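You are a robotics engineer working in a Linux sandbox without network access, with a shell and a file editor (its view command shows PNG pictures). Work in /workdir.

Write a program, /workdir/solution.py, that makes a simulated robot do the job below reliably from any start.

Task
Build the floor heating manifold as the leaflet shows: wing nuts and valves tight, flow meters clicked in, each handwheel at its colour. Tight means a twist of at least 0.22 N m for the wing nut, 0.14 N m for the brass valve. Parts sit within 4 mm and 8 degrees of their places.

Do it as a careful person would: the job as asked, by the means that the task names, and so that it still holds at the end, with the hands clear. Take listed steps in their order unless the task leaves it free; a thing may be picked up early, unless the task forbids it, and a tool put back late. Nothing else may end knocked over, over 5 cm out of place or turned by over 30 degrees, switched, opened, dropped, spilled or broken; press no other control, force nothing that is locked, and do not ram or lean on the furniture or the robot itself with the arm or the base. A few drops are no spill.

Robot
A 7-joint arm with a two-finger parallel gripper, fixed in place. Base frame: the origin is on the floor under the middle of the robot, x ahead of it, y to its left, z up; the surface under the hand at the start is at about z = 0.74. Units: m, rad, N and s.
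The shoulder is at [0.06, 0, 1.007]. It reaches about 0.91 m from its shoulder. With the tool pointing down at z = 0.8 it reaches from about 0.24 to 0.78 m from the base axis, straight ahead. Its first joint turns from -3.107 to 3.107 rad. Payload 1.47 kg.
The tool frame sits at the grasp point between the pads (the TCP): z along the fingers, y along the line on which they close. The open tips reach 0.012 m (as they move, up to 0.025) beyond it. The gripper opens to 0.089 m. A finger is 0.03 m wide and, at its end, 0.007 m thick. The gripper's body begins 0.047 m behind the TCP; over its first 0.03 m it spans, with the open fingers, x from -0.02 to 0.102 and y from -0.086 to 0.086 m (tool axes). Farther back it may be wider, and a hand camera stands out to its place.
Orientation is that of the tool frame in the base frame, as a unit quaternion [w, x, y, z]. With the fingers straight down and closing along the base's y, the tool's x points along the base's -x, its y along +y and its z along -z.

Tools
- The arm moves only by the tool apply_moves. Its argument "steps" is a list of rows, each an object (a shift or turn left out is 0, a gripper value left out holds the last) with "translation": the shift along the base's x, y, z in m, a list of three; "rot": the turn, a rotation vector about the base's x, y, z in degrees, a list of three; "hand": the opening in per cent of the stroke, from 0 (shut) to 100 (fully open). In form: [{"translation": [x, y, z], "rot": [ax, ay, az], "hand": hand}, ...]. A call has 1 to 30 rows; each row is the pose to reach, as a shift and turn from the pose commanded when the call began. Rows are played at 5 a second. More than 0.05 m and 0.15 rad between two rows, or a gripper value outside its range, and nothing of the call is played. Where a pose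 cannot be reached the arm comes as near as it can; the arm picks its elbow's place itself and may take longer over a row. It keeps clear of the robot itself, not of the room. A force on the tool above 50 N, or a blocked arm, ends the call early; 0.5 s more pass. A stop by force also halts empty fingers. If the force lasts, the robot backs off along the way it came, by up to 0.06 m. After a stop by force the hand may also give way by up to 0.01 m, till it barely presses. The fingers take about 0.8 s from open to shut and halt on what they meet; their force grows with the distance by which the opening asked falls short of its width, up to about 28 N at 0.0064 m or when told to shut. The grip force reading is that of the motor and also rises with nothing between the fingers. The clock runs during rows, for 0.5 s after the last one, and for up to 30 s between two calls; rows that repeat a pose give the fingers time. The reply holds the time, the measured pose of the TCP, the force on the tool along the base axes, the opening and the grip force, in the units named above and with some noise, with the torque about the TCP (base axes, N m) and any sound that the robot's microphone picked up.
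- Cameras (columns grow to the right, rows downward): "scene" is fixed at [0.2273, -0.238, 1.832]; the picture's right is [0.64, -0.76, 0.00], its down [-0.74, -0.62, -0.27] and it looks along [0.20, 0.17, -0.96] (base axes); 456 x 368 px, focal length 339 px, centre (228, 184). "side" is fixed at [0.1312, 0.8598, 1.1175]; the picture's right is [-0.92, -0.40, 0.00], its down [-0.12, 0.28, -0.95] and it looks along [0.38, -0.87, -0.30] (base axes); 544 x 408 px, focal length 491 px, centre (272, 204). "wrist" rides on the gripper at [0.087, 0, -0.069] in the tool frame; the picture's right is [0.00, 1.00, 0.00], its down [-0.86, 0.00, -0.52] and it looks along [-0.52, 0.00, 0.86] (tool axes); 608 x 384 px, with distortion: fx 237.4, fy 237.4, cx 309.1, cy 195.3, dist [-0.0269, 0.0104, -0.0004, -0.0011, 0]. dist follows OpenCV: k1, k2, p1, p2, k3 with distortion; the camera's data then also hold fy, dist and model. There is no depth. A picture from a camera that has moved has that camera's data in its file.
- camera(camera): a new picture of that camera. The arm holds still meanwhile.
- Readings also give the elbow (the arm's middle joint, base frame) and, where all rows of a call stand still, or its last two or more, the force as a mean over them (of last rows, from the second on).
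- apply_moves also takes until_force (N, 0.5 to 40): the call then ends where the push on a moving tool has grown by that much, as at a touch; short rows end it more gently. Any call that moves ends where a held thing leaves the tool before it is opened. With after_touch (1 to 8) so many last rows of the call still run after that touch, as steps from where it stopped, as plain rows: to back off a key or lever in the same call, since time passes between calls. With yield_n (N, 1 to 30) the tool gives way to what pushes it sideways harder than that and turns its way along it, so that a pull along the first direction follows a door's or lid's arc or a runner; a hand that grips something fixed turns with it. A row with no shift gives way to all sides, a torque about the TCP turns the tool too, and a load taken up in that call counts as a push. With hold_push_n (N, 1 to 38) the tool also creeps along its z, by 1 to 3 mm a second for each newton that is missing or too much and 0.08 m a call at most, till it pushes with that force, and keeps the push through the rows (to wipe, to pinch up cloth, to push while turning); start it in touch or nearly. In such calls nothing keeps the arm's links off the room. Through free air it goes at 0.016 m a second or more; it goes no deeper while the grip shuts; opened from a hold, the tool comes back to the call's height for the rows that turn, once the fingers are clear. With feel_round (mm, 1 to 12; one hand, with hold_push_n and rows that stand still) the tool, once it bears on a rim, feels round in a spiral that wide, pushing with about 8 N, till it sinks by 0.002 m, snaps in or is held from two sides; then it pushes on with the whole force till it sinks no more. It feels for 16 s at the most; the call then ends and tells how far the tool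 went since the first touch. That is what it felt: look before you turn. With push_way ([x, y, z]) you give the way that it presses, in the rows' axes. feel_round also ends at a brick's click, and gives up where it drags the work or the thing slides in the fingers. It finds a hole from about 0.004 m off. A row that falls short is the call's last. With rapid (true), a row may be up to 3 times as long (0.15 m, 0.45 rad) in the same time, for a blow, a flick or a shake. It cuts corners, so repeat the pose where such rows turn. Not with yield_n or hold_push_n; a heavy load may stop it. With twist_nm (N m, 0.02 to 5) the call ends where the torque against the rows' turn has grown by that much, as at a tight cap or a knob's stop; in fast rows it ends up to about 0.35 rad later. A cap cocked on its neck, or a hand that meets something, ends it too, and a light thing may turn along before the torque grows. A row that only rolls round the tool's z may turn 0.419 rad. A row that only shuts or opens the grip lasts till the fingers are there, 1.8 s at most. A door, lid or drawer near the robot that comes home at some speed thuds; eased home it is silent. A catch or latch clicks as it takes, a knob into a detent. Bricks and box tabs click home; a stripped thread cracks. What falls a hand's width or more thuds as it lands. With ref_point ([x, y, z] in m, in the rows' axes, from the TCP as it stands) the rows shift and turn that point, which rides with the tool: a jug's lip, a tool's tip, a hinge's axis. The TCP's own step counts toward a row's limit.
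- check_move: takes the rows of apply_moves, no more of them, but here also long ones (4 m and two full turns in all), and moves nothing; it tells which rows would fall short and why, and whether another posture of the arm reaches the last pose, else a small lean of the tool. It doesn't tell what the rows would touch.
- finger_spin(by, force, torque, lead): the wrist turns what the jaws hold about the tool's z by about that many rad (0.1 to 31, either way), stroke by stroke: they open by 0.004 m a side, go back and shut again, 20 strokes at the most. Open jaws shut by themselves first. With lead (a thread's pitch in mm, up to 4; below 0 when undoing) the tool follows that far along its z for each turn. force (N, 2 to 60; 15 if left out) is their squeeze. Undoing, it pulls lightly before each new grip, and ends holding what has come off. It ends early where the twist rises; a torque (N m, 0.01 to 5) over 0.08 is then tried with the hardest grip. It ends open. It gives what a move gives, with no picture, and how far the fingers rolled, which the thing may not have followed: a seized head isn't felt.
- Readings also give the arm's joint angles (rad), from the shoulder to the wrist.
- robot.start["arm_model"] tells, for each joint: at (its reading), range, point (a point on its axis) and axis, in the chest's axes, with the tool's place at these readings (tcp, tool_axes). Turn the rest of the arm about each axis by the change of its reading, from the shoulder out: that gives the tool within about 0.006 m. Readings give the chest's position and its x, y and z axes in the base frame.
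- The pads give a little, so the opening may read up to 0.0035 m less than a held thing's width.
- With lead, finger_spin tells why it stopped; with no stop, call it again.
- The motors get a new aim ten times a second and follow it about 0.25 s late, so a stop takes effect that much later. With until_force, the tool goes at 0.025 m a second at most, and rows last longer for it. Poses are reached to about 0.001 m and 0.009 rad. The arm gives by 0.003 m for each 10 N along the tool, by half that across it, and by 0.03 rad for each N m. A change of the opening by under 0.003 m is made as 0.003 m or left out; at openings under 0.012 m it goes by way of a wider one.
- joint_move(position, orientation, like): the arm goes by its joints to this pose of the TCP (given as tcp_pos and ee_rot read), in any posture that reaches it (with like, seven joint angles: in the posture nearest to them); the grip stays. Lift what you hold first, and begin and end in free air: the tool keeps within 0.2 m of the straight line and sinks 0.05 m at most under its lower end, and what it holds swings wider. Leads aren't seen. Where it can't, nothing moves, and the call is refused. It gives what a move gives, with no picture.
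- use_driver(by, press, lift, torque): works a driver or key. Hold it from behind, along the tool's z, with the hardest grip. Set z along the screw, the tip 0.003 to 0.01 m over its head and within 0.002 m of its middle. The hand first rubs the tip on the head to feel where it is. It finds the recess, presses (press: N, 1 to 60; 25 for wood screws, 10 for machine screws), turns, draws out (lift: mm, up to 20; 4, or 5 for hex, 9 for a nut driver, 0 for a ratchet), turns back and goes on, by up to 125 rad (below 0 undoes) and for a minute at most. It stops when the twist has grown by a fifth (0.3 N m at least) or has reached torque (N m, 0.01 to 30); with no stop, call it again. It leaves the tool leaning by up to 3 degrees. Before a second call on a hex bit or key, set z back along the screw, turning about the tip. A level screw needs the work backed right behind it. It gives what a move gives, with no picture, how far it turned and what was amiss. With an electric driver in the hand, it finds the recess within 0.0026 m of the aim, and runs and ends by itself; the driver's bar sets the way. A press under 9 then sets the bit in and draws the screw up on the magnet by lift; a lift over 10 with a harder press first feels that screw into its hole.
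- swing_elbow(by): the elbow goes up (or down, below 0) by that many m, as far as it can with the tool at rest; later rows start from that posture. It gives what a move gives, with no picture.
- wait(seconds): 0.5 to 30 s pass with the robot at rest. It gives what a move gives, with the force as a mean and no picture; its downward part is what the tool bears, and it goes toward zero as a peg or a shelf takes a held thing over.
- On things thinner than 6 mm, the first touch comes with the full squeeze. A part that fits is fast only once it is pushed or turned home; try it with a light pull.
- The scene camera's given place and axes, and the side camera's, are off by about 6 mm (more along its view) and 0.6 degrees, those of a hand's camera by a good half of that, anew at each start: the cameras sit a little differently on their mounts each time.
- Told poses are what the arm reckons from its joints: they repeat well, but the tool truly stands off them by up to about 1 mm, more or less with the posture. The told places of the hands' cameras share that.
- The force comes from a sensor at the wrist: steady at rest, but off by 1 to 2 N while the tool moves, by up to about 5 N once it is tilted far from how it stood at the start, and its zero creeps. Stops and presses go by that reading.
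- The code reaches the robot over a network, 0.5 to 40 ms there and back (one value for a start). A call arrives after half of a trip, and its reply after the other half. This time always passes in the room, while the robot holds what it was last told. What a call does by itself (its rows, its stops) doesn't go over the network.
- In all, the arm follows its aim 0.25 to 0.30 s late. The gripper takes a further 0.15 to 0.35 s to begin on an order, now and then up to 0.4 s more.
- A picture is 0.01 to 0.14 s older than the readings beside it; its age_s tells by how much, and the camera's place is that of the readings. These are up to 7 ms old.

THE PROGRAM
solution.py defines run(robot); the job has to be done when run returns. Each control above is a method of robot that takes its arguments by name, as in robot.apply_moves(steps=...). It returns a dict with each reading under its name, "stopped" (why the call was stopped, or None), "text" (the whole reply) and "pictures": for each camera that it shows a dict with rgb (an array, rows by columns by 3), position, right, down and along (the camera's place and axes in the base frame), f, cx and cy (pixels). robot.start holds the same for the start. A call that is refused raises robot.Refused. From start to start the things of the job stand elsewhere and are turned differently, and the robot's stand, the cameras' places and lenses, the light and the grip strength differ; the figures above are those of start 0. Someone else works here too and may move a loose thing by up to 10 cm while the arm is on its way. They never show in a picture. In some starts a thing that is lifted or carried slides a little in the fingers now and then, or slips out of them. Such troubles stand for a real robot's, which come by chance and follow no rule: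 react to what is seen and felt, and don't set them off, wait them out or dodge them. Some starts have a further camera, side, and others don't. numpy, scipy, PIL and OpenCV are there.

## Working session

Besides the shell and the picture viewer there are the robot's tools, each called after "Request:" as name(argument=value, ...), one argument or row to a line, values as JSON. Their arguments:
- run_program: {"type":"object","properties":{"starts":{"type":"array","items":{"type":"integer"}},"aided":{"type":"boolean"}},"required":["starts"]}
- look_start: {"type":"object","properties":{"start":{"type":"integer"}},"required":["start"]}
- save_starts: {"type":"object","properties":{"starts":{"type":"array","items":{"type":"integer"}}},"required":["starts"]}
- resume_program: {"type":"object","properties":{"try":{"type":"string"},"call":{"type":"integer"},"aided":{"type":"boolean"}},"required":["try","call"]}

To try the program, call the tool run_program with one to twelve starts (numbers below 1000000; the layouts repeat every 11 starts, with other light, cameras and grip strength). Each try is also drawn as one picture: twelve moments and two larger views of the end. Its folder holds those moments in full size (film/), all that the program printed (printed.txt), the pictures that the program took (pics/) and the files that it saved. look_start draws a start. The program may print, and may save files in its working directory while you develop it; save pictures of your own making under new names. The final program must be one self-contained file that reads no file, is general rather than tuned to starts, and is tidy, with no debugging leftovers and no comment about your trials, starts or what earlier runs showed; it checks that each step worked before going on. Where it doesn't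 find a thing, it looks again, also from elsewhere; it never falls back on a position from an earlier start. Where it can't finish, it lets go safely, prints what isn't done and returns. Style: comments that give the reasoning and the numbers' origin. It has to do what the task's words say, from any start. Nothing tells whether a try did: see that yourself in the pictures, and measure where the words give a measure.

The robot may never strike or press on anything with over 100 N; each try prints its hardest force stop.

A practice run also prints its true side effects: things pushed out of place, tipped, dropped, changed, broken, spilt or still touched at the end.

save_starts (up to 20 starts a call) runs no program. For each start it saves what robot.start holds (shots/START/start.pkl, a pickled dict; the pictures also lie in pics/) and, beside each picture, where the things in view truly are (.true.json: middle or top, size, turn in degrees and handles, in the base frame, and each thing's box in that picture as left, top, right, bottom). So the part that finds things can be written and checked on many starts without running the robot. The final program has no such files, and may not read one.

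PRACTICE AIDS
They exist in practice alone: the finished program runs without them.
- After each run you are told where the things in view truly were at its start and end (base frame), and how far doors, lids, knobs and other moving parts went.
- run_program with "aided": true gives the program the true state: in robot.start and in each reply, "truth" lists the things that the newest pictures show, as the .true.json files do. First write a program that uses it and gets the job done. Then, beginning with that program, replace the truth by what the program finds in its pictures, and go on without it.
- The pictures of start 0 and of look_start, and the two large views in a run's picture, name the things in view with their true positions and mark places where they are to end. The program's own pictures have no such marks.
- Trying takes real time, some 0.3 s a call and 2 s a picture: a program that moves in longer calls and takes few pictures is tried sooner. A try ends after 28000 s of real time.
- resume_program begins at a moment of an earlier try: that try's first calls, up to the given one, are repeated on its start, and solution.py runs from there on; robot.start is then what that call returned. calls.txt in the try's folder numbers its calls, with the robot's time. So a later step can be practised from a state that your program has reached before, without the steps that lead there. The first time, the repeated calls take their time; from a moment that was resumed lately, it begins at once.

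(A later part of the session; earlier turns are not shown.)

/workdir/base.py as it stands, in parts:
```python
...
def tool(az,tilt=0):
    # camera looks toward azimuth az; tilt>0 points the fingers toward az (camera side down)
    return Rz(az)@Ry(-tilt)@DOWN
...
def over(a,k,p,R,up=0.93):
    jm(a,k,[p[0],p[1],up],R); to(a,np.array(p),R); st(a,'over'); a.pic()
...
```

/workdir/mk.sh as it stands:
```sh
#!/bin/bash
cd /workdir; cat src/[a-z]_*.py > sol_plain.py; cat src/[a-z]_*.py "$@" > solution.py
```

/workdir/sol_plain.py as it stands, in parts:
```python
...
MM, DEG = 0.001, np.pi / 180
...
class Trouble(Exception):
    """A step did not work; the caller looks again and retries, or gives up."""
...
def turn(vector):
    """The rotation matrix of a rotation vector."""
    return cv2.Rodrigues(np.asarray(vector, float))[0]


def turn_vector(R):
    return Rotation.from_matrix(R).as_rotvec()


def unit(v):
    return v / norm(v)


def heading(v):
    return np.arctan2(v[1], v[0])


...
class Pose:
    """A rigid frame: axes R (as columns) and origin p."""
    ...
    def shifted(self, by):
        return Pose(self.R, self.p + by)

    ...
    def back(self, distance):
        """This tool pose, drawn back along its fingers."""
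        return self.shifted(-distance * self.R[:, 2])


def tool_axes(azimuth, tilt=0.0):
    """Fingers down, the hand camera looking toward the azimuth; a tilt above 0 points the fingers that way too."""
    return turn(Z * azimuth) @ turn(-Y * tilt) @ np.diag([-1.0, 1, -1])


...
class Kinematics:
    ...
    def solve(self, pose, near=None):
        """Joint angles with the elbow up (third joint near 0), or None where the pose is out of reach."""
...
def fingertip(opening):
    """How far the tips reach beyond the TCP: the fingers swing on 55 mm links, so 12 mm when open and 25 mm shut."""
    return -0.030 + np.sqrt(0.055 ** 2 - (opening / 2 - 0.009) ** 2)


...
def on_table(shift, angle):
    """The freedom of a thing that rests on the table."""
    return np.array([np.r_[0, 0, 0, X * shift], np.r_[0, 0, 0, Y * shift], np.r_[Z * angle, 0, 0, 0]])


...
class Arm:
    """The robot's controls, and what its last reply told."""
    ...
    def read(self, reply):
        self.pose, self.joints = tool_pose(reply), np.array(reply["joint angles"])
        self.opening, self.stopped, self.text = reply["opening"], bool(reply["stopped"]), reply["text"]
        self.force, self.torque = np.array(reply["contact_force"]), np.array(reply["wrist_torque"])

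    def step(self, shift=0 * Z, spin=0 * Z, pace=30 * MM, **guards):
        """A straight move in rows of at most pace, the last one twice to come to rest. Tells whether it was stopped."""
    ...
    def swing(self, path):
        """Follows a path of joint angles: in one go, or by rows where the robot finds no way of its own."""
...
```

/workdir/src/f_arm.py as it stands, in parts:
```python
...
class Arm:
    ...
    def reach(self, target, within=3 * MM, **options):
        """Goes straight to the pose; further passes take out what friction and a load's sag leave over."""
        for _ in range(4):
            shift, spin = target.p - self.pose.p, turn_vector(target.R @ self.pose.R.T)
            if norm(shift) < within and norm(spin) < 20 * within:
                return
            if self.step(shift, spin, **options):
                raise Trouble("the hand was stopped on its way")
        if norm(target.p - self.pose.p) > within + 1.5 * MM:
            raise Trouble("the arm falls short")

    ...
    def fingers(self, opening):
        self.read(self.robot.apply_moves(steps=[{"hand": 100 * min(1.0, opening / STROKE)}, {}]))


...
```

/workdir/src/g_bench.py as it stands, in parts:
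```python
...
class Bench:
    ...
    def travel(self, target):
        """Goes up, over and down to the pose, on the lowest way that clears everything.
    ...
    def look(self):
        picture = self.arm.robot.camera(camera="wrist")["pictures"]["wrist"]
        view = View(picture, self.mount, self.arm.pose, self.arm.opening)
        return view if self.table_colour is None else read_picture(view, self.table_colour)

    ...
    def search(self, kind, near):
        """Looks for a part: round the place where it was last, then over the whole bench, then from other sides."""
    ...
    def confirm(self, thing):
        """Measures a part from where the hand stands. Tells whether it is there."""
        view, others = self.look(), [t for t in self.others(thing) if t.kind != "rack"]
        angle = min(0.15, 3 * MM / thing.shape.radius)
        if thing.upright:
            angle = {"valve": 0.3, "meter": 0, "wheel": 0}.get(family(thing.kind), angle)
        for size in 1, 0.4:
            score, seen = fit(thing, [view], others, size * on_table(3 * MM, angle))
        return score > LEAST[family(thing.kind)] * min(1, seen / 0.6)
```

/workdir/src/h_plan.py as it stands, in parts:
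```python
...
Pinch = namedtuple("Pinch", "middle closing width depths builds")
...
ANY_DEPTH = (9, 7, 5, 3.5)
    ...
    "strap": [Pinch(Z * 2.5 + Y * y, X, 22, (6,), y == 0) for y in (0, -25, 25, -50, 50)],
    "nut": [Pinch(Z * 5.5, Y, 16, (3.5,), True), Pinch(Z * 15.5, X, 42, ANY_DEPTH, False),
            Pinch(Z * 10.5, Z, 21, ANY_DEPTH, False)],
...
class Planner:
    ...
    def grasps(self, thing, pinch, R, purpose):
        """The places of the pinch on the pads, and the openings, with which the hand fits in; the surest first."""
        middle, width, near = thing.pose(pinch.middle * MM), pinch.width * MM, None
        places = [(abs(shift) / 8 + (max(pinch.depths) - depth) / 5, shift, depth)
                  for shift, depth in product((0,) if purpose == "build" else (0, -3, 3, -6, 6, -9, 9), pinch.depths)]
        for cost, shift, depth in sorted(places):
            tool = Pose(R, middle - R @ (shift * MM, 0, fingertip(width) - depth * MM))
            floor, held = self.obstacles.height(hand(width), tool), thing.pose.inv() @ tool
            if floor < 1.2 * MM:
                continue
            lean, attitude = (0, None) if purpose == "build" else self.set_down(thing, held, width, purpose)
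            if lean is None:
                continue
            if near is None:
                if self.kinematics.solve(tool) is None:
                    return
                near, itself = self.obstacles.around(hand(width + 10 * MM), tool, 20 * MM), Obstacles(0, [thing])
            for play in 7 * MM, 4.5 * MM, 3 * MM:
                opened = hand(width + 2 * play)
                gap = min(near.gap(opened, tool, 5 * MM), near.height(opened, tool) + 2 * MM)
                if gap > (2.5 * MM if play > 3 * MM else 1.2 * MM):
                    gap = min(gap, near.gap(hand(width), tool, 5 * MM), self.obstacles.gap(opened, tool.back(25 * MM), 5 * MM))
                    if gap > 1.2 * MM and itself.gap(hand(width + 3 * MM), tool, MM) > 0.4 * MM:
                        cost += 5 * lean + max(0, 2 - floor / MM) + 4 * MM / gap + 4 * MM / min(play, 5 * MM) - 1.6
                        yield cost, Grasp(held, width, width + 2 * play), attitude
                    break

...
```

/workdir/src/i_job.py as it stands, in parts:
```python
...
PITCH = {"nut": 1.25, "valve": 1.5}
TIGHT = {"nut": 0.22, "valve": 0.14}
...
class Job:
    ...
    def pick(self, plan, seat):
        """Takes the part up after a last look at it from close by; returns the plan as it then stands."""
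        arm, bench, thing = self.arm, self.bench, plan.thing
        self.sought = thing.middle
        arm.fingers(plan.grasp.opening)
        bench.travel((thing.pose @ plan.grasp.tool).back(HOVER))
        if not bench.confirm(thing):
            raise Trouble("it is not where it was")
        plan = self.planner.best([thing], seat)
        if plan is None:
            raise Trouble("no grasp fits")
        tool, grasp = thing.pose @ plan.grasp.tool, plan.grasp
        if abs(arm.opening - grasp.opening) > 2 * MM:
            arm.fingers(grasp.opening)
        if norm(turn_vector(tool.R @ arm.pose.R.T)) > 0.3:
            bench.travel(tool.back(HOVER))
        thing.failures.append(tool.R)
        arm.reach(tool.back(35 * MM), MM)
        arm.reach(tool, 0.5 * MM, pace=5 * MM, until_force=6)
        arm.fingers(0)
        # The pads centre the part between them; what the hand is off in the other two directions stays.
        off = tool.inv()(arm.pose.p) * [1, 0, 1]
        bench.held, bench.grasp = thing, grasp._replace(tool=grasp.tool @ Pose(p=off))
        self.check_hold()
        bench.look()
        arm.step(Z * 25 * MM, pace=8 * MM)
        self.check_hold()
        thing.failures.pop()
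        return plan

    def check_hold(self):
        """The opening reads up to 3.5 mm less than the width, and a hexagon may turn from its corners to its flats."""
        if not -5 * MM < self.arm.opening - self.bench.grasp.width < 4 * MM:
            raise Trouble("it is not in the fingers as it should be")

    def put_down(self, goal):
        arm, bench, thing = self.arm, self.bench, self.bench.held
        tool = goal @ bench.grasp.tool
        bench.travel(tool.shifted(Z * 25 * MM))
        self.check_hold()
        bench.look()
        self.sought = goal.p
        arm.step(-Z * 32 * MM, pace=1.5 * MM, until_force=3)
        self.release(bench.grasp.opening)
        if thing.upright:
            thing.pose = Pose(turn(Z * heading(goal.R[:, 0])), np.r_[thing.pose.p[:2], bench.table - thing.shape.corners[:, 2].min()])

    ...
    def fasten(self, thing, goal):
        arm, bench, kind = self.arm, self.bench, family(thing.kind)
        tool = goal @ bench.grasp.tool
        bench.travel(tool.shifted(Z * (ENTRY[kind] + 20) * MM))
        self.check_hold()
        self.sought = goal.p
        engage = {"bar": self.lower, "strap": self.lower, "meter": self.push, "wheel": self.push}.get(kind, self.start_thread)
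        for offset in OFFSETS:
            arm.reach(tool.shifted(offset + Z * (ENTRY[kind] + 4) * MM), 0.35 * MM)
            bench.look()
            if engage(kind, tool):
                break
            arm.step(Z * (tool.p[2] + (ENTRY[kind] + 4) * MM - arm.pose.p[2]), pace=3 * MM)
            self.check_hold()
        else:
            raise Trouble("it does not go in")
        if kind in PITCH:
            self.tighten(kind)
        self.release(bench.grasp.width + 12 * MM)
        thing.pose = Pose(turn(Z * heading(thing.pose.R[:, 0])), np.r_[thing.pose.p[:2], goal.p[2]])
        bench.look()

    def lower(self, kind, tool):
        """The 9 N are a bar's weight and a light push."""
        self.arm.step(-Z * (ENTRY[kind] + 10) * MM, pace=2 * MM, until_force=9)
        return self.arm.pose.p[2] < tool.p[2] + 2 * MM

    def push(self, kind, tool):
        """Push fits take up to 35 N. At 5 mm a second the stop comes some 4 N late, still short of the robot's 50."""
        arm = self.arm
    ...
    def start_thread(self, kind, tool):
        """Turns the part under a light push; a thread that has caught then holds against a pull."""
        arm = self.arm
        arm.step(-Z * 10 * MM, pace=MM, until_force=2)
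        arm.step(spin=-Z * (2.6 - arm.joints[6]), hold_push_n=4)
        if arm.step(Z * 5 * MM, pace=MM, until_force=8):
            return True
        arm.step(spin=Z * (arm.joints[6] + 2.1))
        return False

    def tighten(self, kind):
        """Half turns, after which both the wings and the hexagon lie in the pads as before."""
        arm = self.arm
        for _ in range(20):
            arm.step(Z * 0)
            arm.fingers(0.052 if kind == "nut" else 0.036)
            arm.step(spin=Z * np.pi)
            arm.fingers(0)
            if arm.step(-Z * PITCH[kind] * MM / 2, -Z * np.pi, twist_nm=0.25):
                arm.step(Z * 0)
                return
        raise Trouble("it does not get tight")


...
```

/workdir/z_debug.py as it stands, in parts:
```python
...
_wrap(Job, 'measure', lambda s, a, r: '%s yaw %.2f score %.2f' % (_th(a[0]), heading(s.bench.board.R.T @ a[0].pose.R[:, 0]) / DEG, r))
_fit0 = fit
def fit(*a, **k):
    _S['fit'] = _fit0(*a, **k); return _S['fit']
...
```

View /workdir/v/a.png

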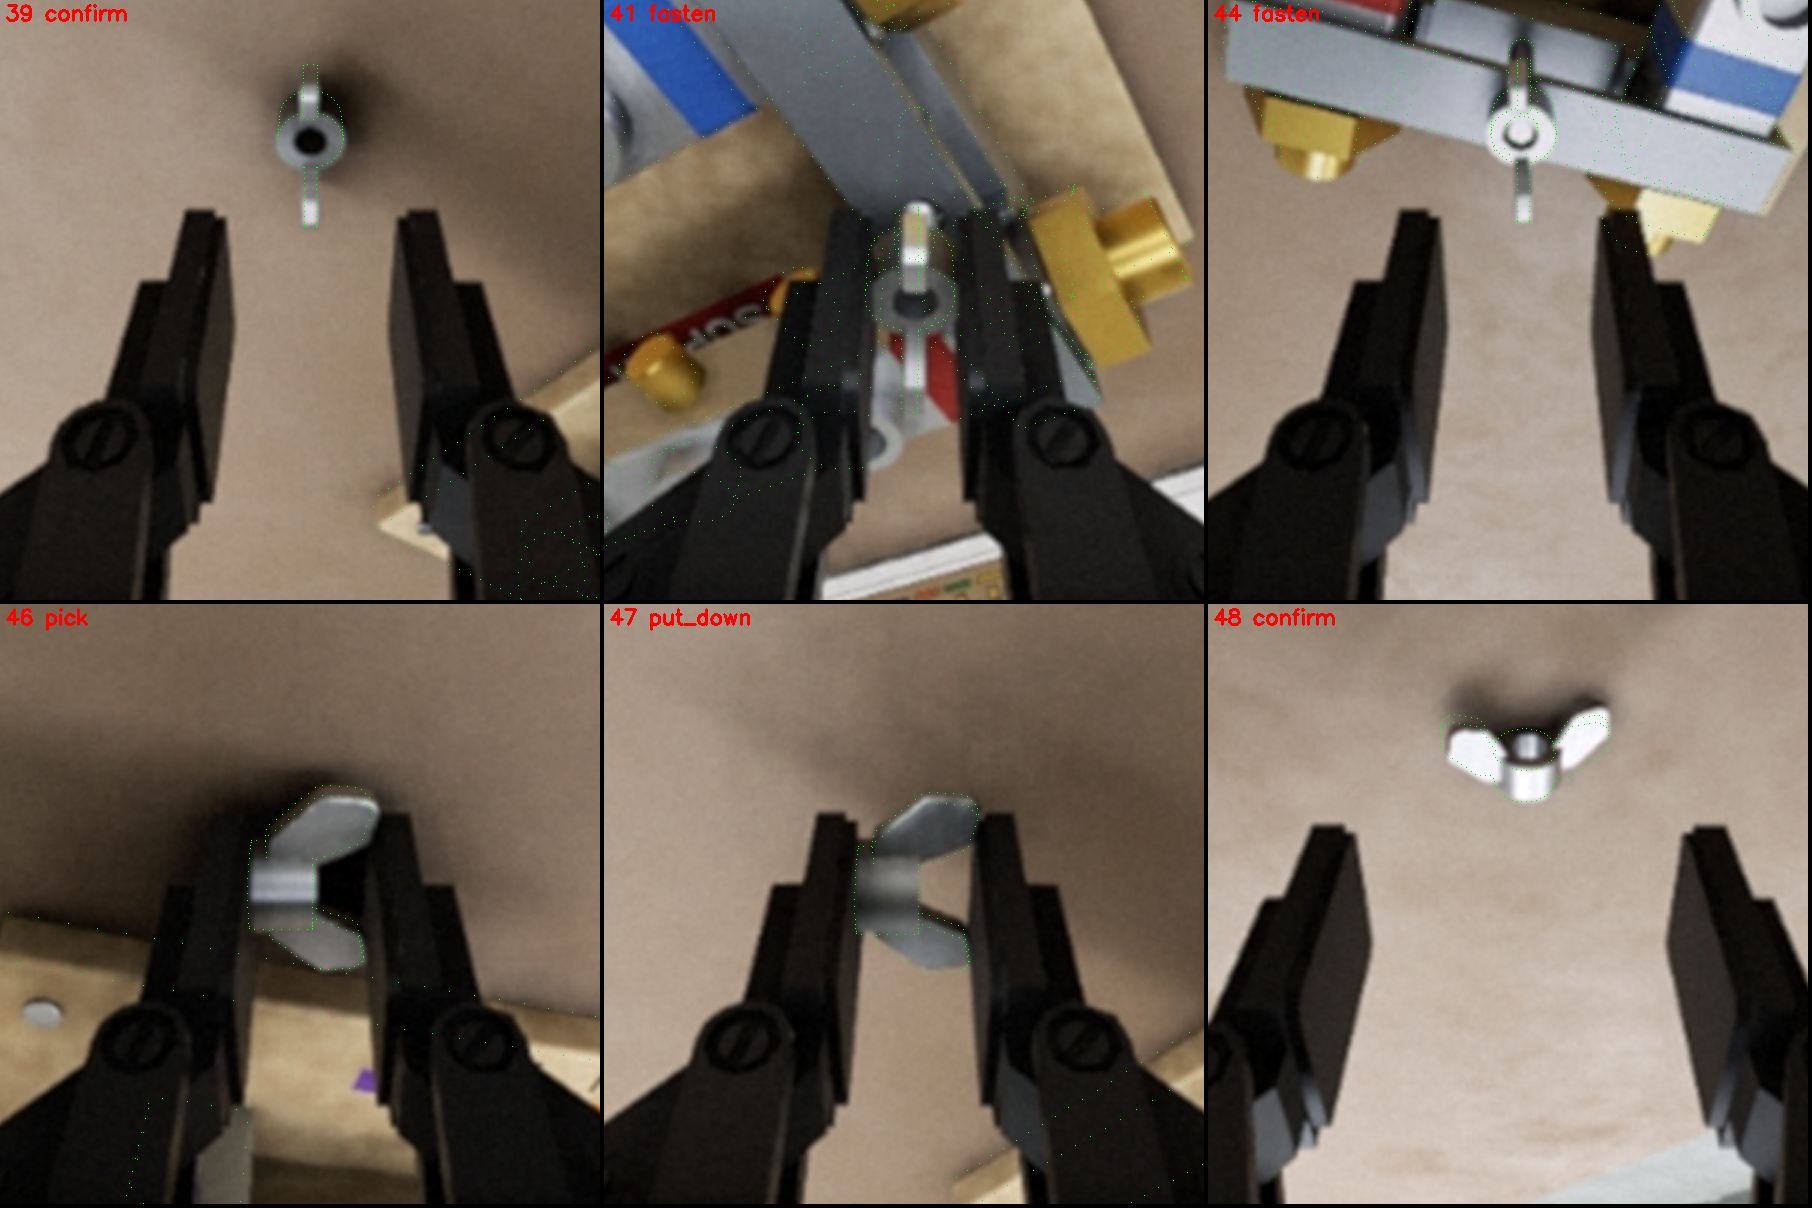

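```bash
cd /workdir && cat > x1.py <<'E'

def run(robot):
    arm = Arm(robot); k = arm.kinematics; rng = np.random.default_rng(1)
    def jm(p): arm.swing([k.solve(p)])
    def rows(R):
        arm.read(robot.apply_moves(steps=[{"translation": list(map(float, r))} for r in R]))
    f = lambda v: ' '.join('%5.1f' % (x * 1000) for x in v)
    P = Pose(tool_axes(np.pi), (0.6, 0.0, 0.9)); jm(P); print('jm', f(arm.pose.p - P.p), f(turn_vector(arm.pose.R @ P.R.T)))
    for ax in X, Y:
        p0 = arm.pose.p.copy(); out = []
        for s in [1] * 6 + [-1] * 8:
            rows([ax * s * 0.3 * MM] * 2); out.append((arm.pose.p - p0) @ ax)
        print('steps', f(out))
    def trial(name, fn, n=8):
        E = []; t0 = None
        for i in range(n):
            T = P.shifted(rng.uniform(-3, 3, 3) * MM); fn(T); E.append(np.r_[arm.pose.p - T.p, turn_vector(arm.pose.R @ T.R.T)])
        print(name, 'rms', f(np.sqrt((np.array(E) ** 2).mean(0))), 'max', f(np.abs(E).max(0)))
    def plain(T): rows([T.p - arm.pose.p] * 2)
    def plain2(T): plain(T); plain(T)
    def dither(T):
        d = T.p - arm.pose.p
        rows([d + a * MM * np.array([1, 1, 0.5]) for a in (2, 2, -1.5, -1.5, 1, 1, -0.6, -0.6, 0.3, 0, 0)])
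    def dither2(T): dither(T); dither(T)
    def approach(T):
        d = T.p - arm.pose.p; rows([d + np.array([0, 3, 6]) * MM * a for a in (1, 1, 0.6, 0.3, 0, 0)])
    def approach2(T): approach(T); approach(T)
    def approach3(T): approach(T); approach(T); approach(T)
    def jm2(T): jm(T.shifted(Z * 0.02)); rows([-Z * 0.01, -Z * 0.02, -Z * 0.02])
    def longrest(T): rows([T.p - arm.pose.p] * 12)
    for n, fn in ('jm', jm), ('plain', plain), ('plain2', plain2), ('dither', dither), ('dither2', dither2), ('approach2', approach2), ('approach3', approach3), ('jm2', jm2), ('longrest', longrest): trial(n, fn)
    # drift during a descent
    for i in range(3):
        T = P.shifted(rng.uniform(-3, 3, 3) * MM); approach3(T); p0 = arm.pose.p.copy(); arm.step(-Z * 5 * MM, pace=MM, until_force=3); print('descent', f(arm.pose.p - p0))
E
./mk.sh x1.py
```

```text
(no output)
```

Request:
run_program(
  starts=[0],
  aided=true,
)

```text
start 0: the program ran to its end; ended at 263 s after 161 calls; force stops 0; side effects: none; picture: runs/014_start0/film.png
truly, at the start (base frame, m): blue return bar middle [0.506, 0.29, 0.762], turned 3.0 degrees; red supply bar middle [0.475, 0.394, 0.762], turned -7.0 degrees; clamp strap middle [0.284, 0.1, 0.747], turned -15.0 degrees; clamp strap middle [0.265, -0.299, 0.747], turned -165.0 degrees; yellow handwheel middle [0.432, -0.374, 0.751], turned -159.0 degrees; green handwheel middle [0.344, -0.171, 0.751], turned -70.0 degrees; orange handwheel middle [0.364, -0.453, 0.751], turned -133.0 degrees; purple handwheel middle [0.418, -0.239, 0.751], turned 17.0 degrees; wing nut middle [0.331, -0.078, 0.748], turned -165.0 degrees; wing nut middle [0.347, -0.299, 0.748], turned -7.0 degrees; brass valve middle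 [0.462, -0.194, 0.751], turned 147.0 degrees; flow meter middle [0.641, -0.147, 0.752], turned -41.0 degrees; brass valve middle [0.5, -0.257, 0.768], turned -90.0 degrees; flow meter middle [0.56, -0.257, 0.777], turned -90.0 degrees; brass valve middle [0.5, -0.311, 0.768], turned -90.0 degrees; flow meter middle [0.74, -0.225, 0.752], turned -7.0 degrees
truly, at the end (base frame, m): blue return bar middle [0.506, 0.29, 0.762], turned 3.0 degrees; red supply bar middle [0.475, 0.394, 0.762], turned -7.0 degrees; clamp strap middle [0.284, 0.1, 0.747], turned -15.0 degrees; clamp strap middle [0.265, -0.299, 0.747], turned -165.0 degrees; yellow handwheel middle [0.432, -0.374, 0.751], turned -159.0 degrees; green handwheel middle [0.344, -0.171, 0.751], turned -70.0 degrees; orange handwheel middle [0.364, -0.453, 0.751], turned -133.0 degrees; purple handwheel middle [0.418, -0.239, 0.751], turned 17.0 degrees; wing nut middle [0.331, -0.078, 0.748], turned -165.0 degrees; wing nut middle [0.347, -0.299, 0.748], turned -7.0 degrees; brass valve middle [0.462, -0.194, 0.751], turned 147.0 degrees; flow meter middle [0.641, -0.147, 0.752], turned -41.0 degrees; brass valve middle [0.5, -0.257, 0.768], turned -90.0 degrees; flow meter middle [0.56, -0.257, 0.777], turned -90.0 degrees; brass valve middle [0.5, -0.311, 0.768], turned -90.0 degrees; flow meter middle [0.74, -0.225, 0.752], turned -7.0 degrees
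jm  -0.2  -0.1   0.3   4.0   4.0   2.0
steps   0.0   0.0   1.6   1.6   1.6   1.6   1.6   1.6   1.6   1.6   0.3   0.3   0.3   0.3
steps   0.2   0.7   0.7   0.7   2.1   2.1   2.1   2.1   0.4   0.5   0.5   0.5   0.5  -0.8
jm rms   0.3   0.3   0.3   2.6   3.4   4.0 max   0.5   0.5   0.8   4.0   4.0   4.0
plain rms   0.5   0.4   0.4   2.0   3.8   4.0 max   1.0   0.6   0.8   2.0   4.0   4.0
plain2 rms   0.3   0.3   0.5   2.0   3.4   4.0 max   0.4   0.6   0.7   2.0   4.0   4.0
dither rms   0.5   0.3   0.2   2.0   4.0   4.0 max   0.7   0.6   0.5   2.0   4.0   4.0
dither2 rms   0.4   0.4   0.3   2.0   4.0   4.0 max   0.8   0.7   0.5   2.0   4.0   4.0
approach2 rms   0.5   0.4   0.3   2.3   4.0   4.0 max   0.7   0.8   0.6   4.0   4.0   4.0
approach3 rms   0.2   0.5   0.4   2.0   4.0   4.0 max   0.4   0.9   0.6   2.0   4.0   4.0
jm2 rms   0.4   0.2   0.3   2.0   4.0   4.0 max   0.8   0.3   0.6   2.0   4.0   4.0
longrest rms   0.6   0.4   0.4   2.0   4.0   4.0 max   0.9   0.6   0.7   2.0   4.0   4.0
descent   0.3  -0.1  -5.0
descent  -0.2  -0.1  -5.6
descent   0.2   0.1  -4.3
```

```bash
cd /workdir && python3 - <<'E'
def sub(f,*pairs):
    p='/workdir/src/'+f; s=open(p).read()
    for a,b in zip(pairs[::2],pairs[1::2]):
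        assert s.count(a)==1,(f,a,s.count(a)); s=s.replace(a,b)
    open(p,'w').write(s)
open('/workdir/ed.py','w').write('''def sub(f,*pairs):
    p='/workdir/src/'+f if not f.startswith('/') else f; s=open(p).read()
    for a,b in zip(pairs[::2],pairs[1::2]):
        assert s.count(a)==1,(f,a,s.count(a)); s=s.replace(a,b)
    open(p,'w').write(s)
''')
sub('f_arm.py','''        """Goes straight to the pose; further passes take out what friction and a load's sag leave over."""
        for _ in range(4):
            shift, spin = target.p - self.pose.p, turn_vector(target.R @ self.pose.R.T)
            if norm(shift) < within and norm(spin) < 20 * within:
''','''        """Goes straight to the pose. The joints move in jerks of about 1 mm, so it may take another pass or two."""
        for _ in range(3):
            shift, spin = target.p - self.pose.p, turn_vector(target.R @ self.pose.R.T)
            if norm(shift) < within and norm(spin) < 0.012:
''')
sub('h_plan.py','''Pinch(Z * 15.5, X, 42, ANY_DEPTH, False),''','''Pinch(Z * 15.5, X, 42, (8.2, 5), False),''',
'''            if floor < 1.2 * MM:
''','''            # A lying nut may have rolled on its hub till a wing touches the table: there the tips have to brush it.
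            brushes = thing.kind == "nut" and depth > 8 and floor > -0.5 * MM
            if floor < 1.2 * MM and not brushes:
''',
'''max(0, 2 - floor / MM) + 4''','''max(0, 2 - floor / MM) * (not brushes) + 4''',
'''        places = [(abs(shift) / 8 + (max(pinch.depths) - depth) / 5, shift, depth)''','''        places = [(abs(shift) / 8 + (max(pinch.depths) - depth) / (1 if thing.kind == "nut" else 5), shift, depth)''')
sub('g_bench.py','''        for size in 1, 0.4:
            score, seen = fit(thing, [view], others, size * on_table(3 * MM, angle))
''','''        freedom, rolls = on_table(3 * MM, angle), thing.kind == "nut" and not thing.upright
        if rolls:
            freedom = np.vstack([freedom, np.r_[0.2 * thing.pose.R[:, 2], 0, 0, 0]])
        for size in 1, 0.4:
            score, seen = fit(thing, [view], others, size * freedom, tries=90)
        if rolls:
            axis = thing.pose.R[:, 2]
            wings = unit(np.cross(Z, axis))
            thing.pose = Pose(np.array([wings, np.cross(axis, wings), axis]).T, thing.pose.p)
''')
sub('i_job.py','''arm.reach(tool.back(35 * MM), MM)
        arm.reach(tool, 0.5 * MM, pace=5 * MM, until_force=6)''','''arm.reach(tool.back(30 * MM), 1.2 * MM)
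        arm.reach(tool, 0.8 * MM, pace=5 * MM, until_force=6)''',
'''        bench.travel(tool.shifted(Z * 25 * MM))
        self.check_hold()
        bench.look()
        self.sought = goal.p
        arm.step(-Z * 32 * MM, pace=1.5 * MM, until_force=3)
''','''        bench.travel(tool.shifted(Z * 20 * MM))
        bench.look()
        if arm.opening < 3 * MM:
            raise Trouble("it has slipped out")
        self.sought = goal.p
        arm.step(-Z * 27 * MM, pace=2 * MM, until_force=3)
''',
'''0.35 * MM)
            bench.look()''','''0.6 * MM)
            bench.look()''',
'''        arm.step(spin=-Z * (2.6 - arm.joints[6]), hold_push_n=4)
        if arm.step(Z * 5 * MM, pace=MM, until_force=8):
            return True
        arm.step(spin=Z * (arm.joints[6] + 2.1))
        return False
''','''        arm.step(spin=-Z * (2.6 - arm.joints[6]), hold_push_n=4)
        arm.step(Z * 4.5 * MM, pace=1.5 * MM)
        if arm.force[2] < -2.5:
            arm.step(-Z * 2.7 * MM)
            return True
        arm.step(Z * 4 * MM)
        arm.step(spin=Z * (arm.joints[6] + 2.1))
        return False
''',
'''            arm.step(Z * 0)
            arm.fingers(0.052''','''            arm.fingers(0.052''',
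'''            if arm.step(-Z * PITCH[kind] * MM / 2, -Z * np.pi, twist_nm=0.25):
                arm.step(Z * 0)
                return
''','''            if arm.step(-Z * PITCH[kind] * MM / 2, -Z * np.pi, twist_nm=TIGHT[kind]):
                for _ in range(12):
                    if arm.joints[6] > 2.9:
                        break
                    arm.step(spin=-Z * 4 * DEG)
                    if arm.torque[2] > 2 * TIGHT[kind]:
                        return
''',
'''        thing.pose = Pose(turn(Z * heading(thing.pose.R[:, 0])), np.r_[thing.pose.p[:2], goal.p[2]])
        bench.look()
''','''        thing.pose = Pose(turn(Z * heading(thing.pose.R[:, 0])), np.r_[thing.pose.p[:2], goal.p[2]])
        bench.look()
        if kind == "wheel":
            arm.fingers(0)
            top = Pose(arm.pose.R, thing.pose(Z * 22 * MM)).back(fingertip(0))
            arm.reach(top.back(8 * MM))
            arm.step(-Z * 16 * MM, pace=MM, until_force=2)
            arm.step(-Z * 20 * MM, pace=MM, until_force=36)
            arm.reach(top.back(30 * MM))
''')
E
cat > ls.py <<'E'
import sys,glob,re
# ls.py RUNPREFIX [from to] : summary, or the calls in a range
for run in sorted(glob.glob(f'runs/{sys.argv[1]}*')):
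    L=open(run+'/log.txt').read().split('\n')
    if len(sys.argv)>2 and sys.argv[2].isdigit():
        a,b=int(sys.argv[2]),int(sys.argv[3]); n=0
        for l in L:
            m=re.match(r'\s+#(\d+)',l); n=int(m.group(1)) if m else n
            if a<=n<=b and 'swing<travel' not in l and 'reach<travel' not in l: print(re.sub(r'<install|<build|<run|look<_look<|<fasten|until_|\'','',l)[:170].strip())
    elif len(sys.argv)>2:
        n=0; print('==',run)
        for l in L:
            m=re.match(r'\s+#(\d+)',l); n=int(m.group(1)) if m else n
            if re.search(sys.argv[2],l): print('' if m else n,re.sub(r'<install|<build|<run|look<_look<|<fasten|until_|\'','',l)[:170].strip())
    else:
        o=[];tries=0;picks=0;n=0
        for l in L:
            m=re.match(r'\s+#(\d+)',l); n=int(m.group(1)) if m else n
            if re.search(r'(lower|push|start_thread)<fasten.*until_force.: (2|9)\}',l): tries+=1
            if re.search(r'fingers<pick',l) and 'o ' in l: pass
            if l.startswith('confirm'): picks+=1
            if l.startswith('install DONE'): o.append('%s%d/%d'%(l.split()[2][0] if 'wheel' not in l and 'bar' not in l else 'w' if 'wheel' in l else 'b',picks,tries)); tries=picks=0
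            if 'TROUBLE' in l or 'Error' in l: o.append('<#%d %s>'%(n,l[:70]))
        print(run[5:],' '.join(o))
E
python3 - <<'E'
from ed import sub
sub('/workdir/z_debug.py','''_fit0 = fit
''','''def print(*a):
    import builtins; L('TROUBLE' if 'again' in str(a) else 'PRINT', *a)
    if 'again' not in str(a): builtins.print(*a)
_fit0 = fit
''')
E
./mk.sh z_debug.py
```

```text
(no output)
```

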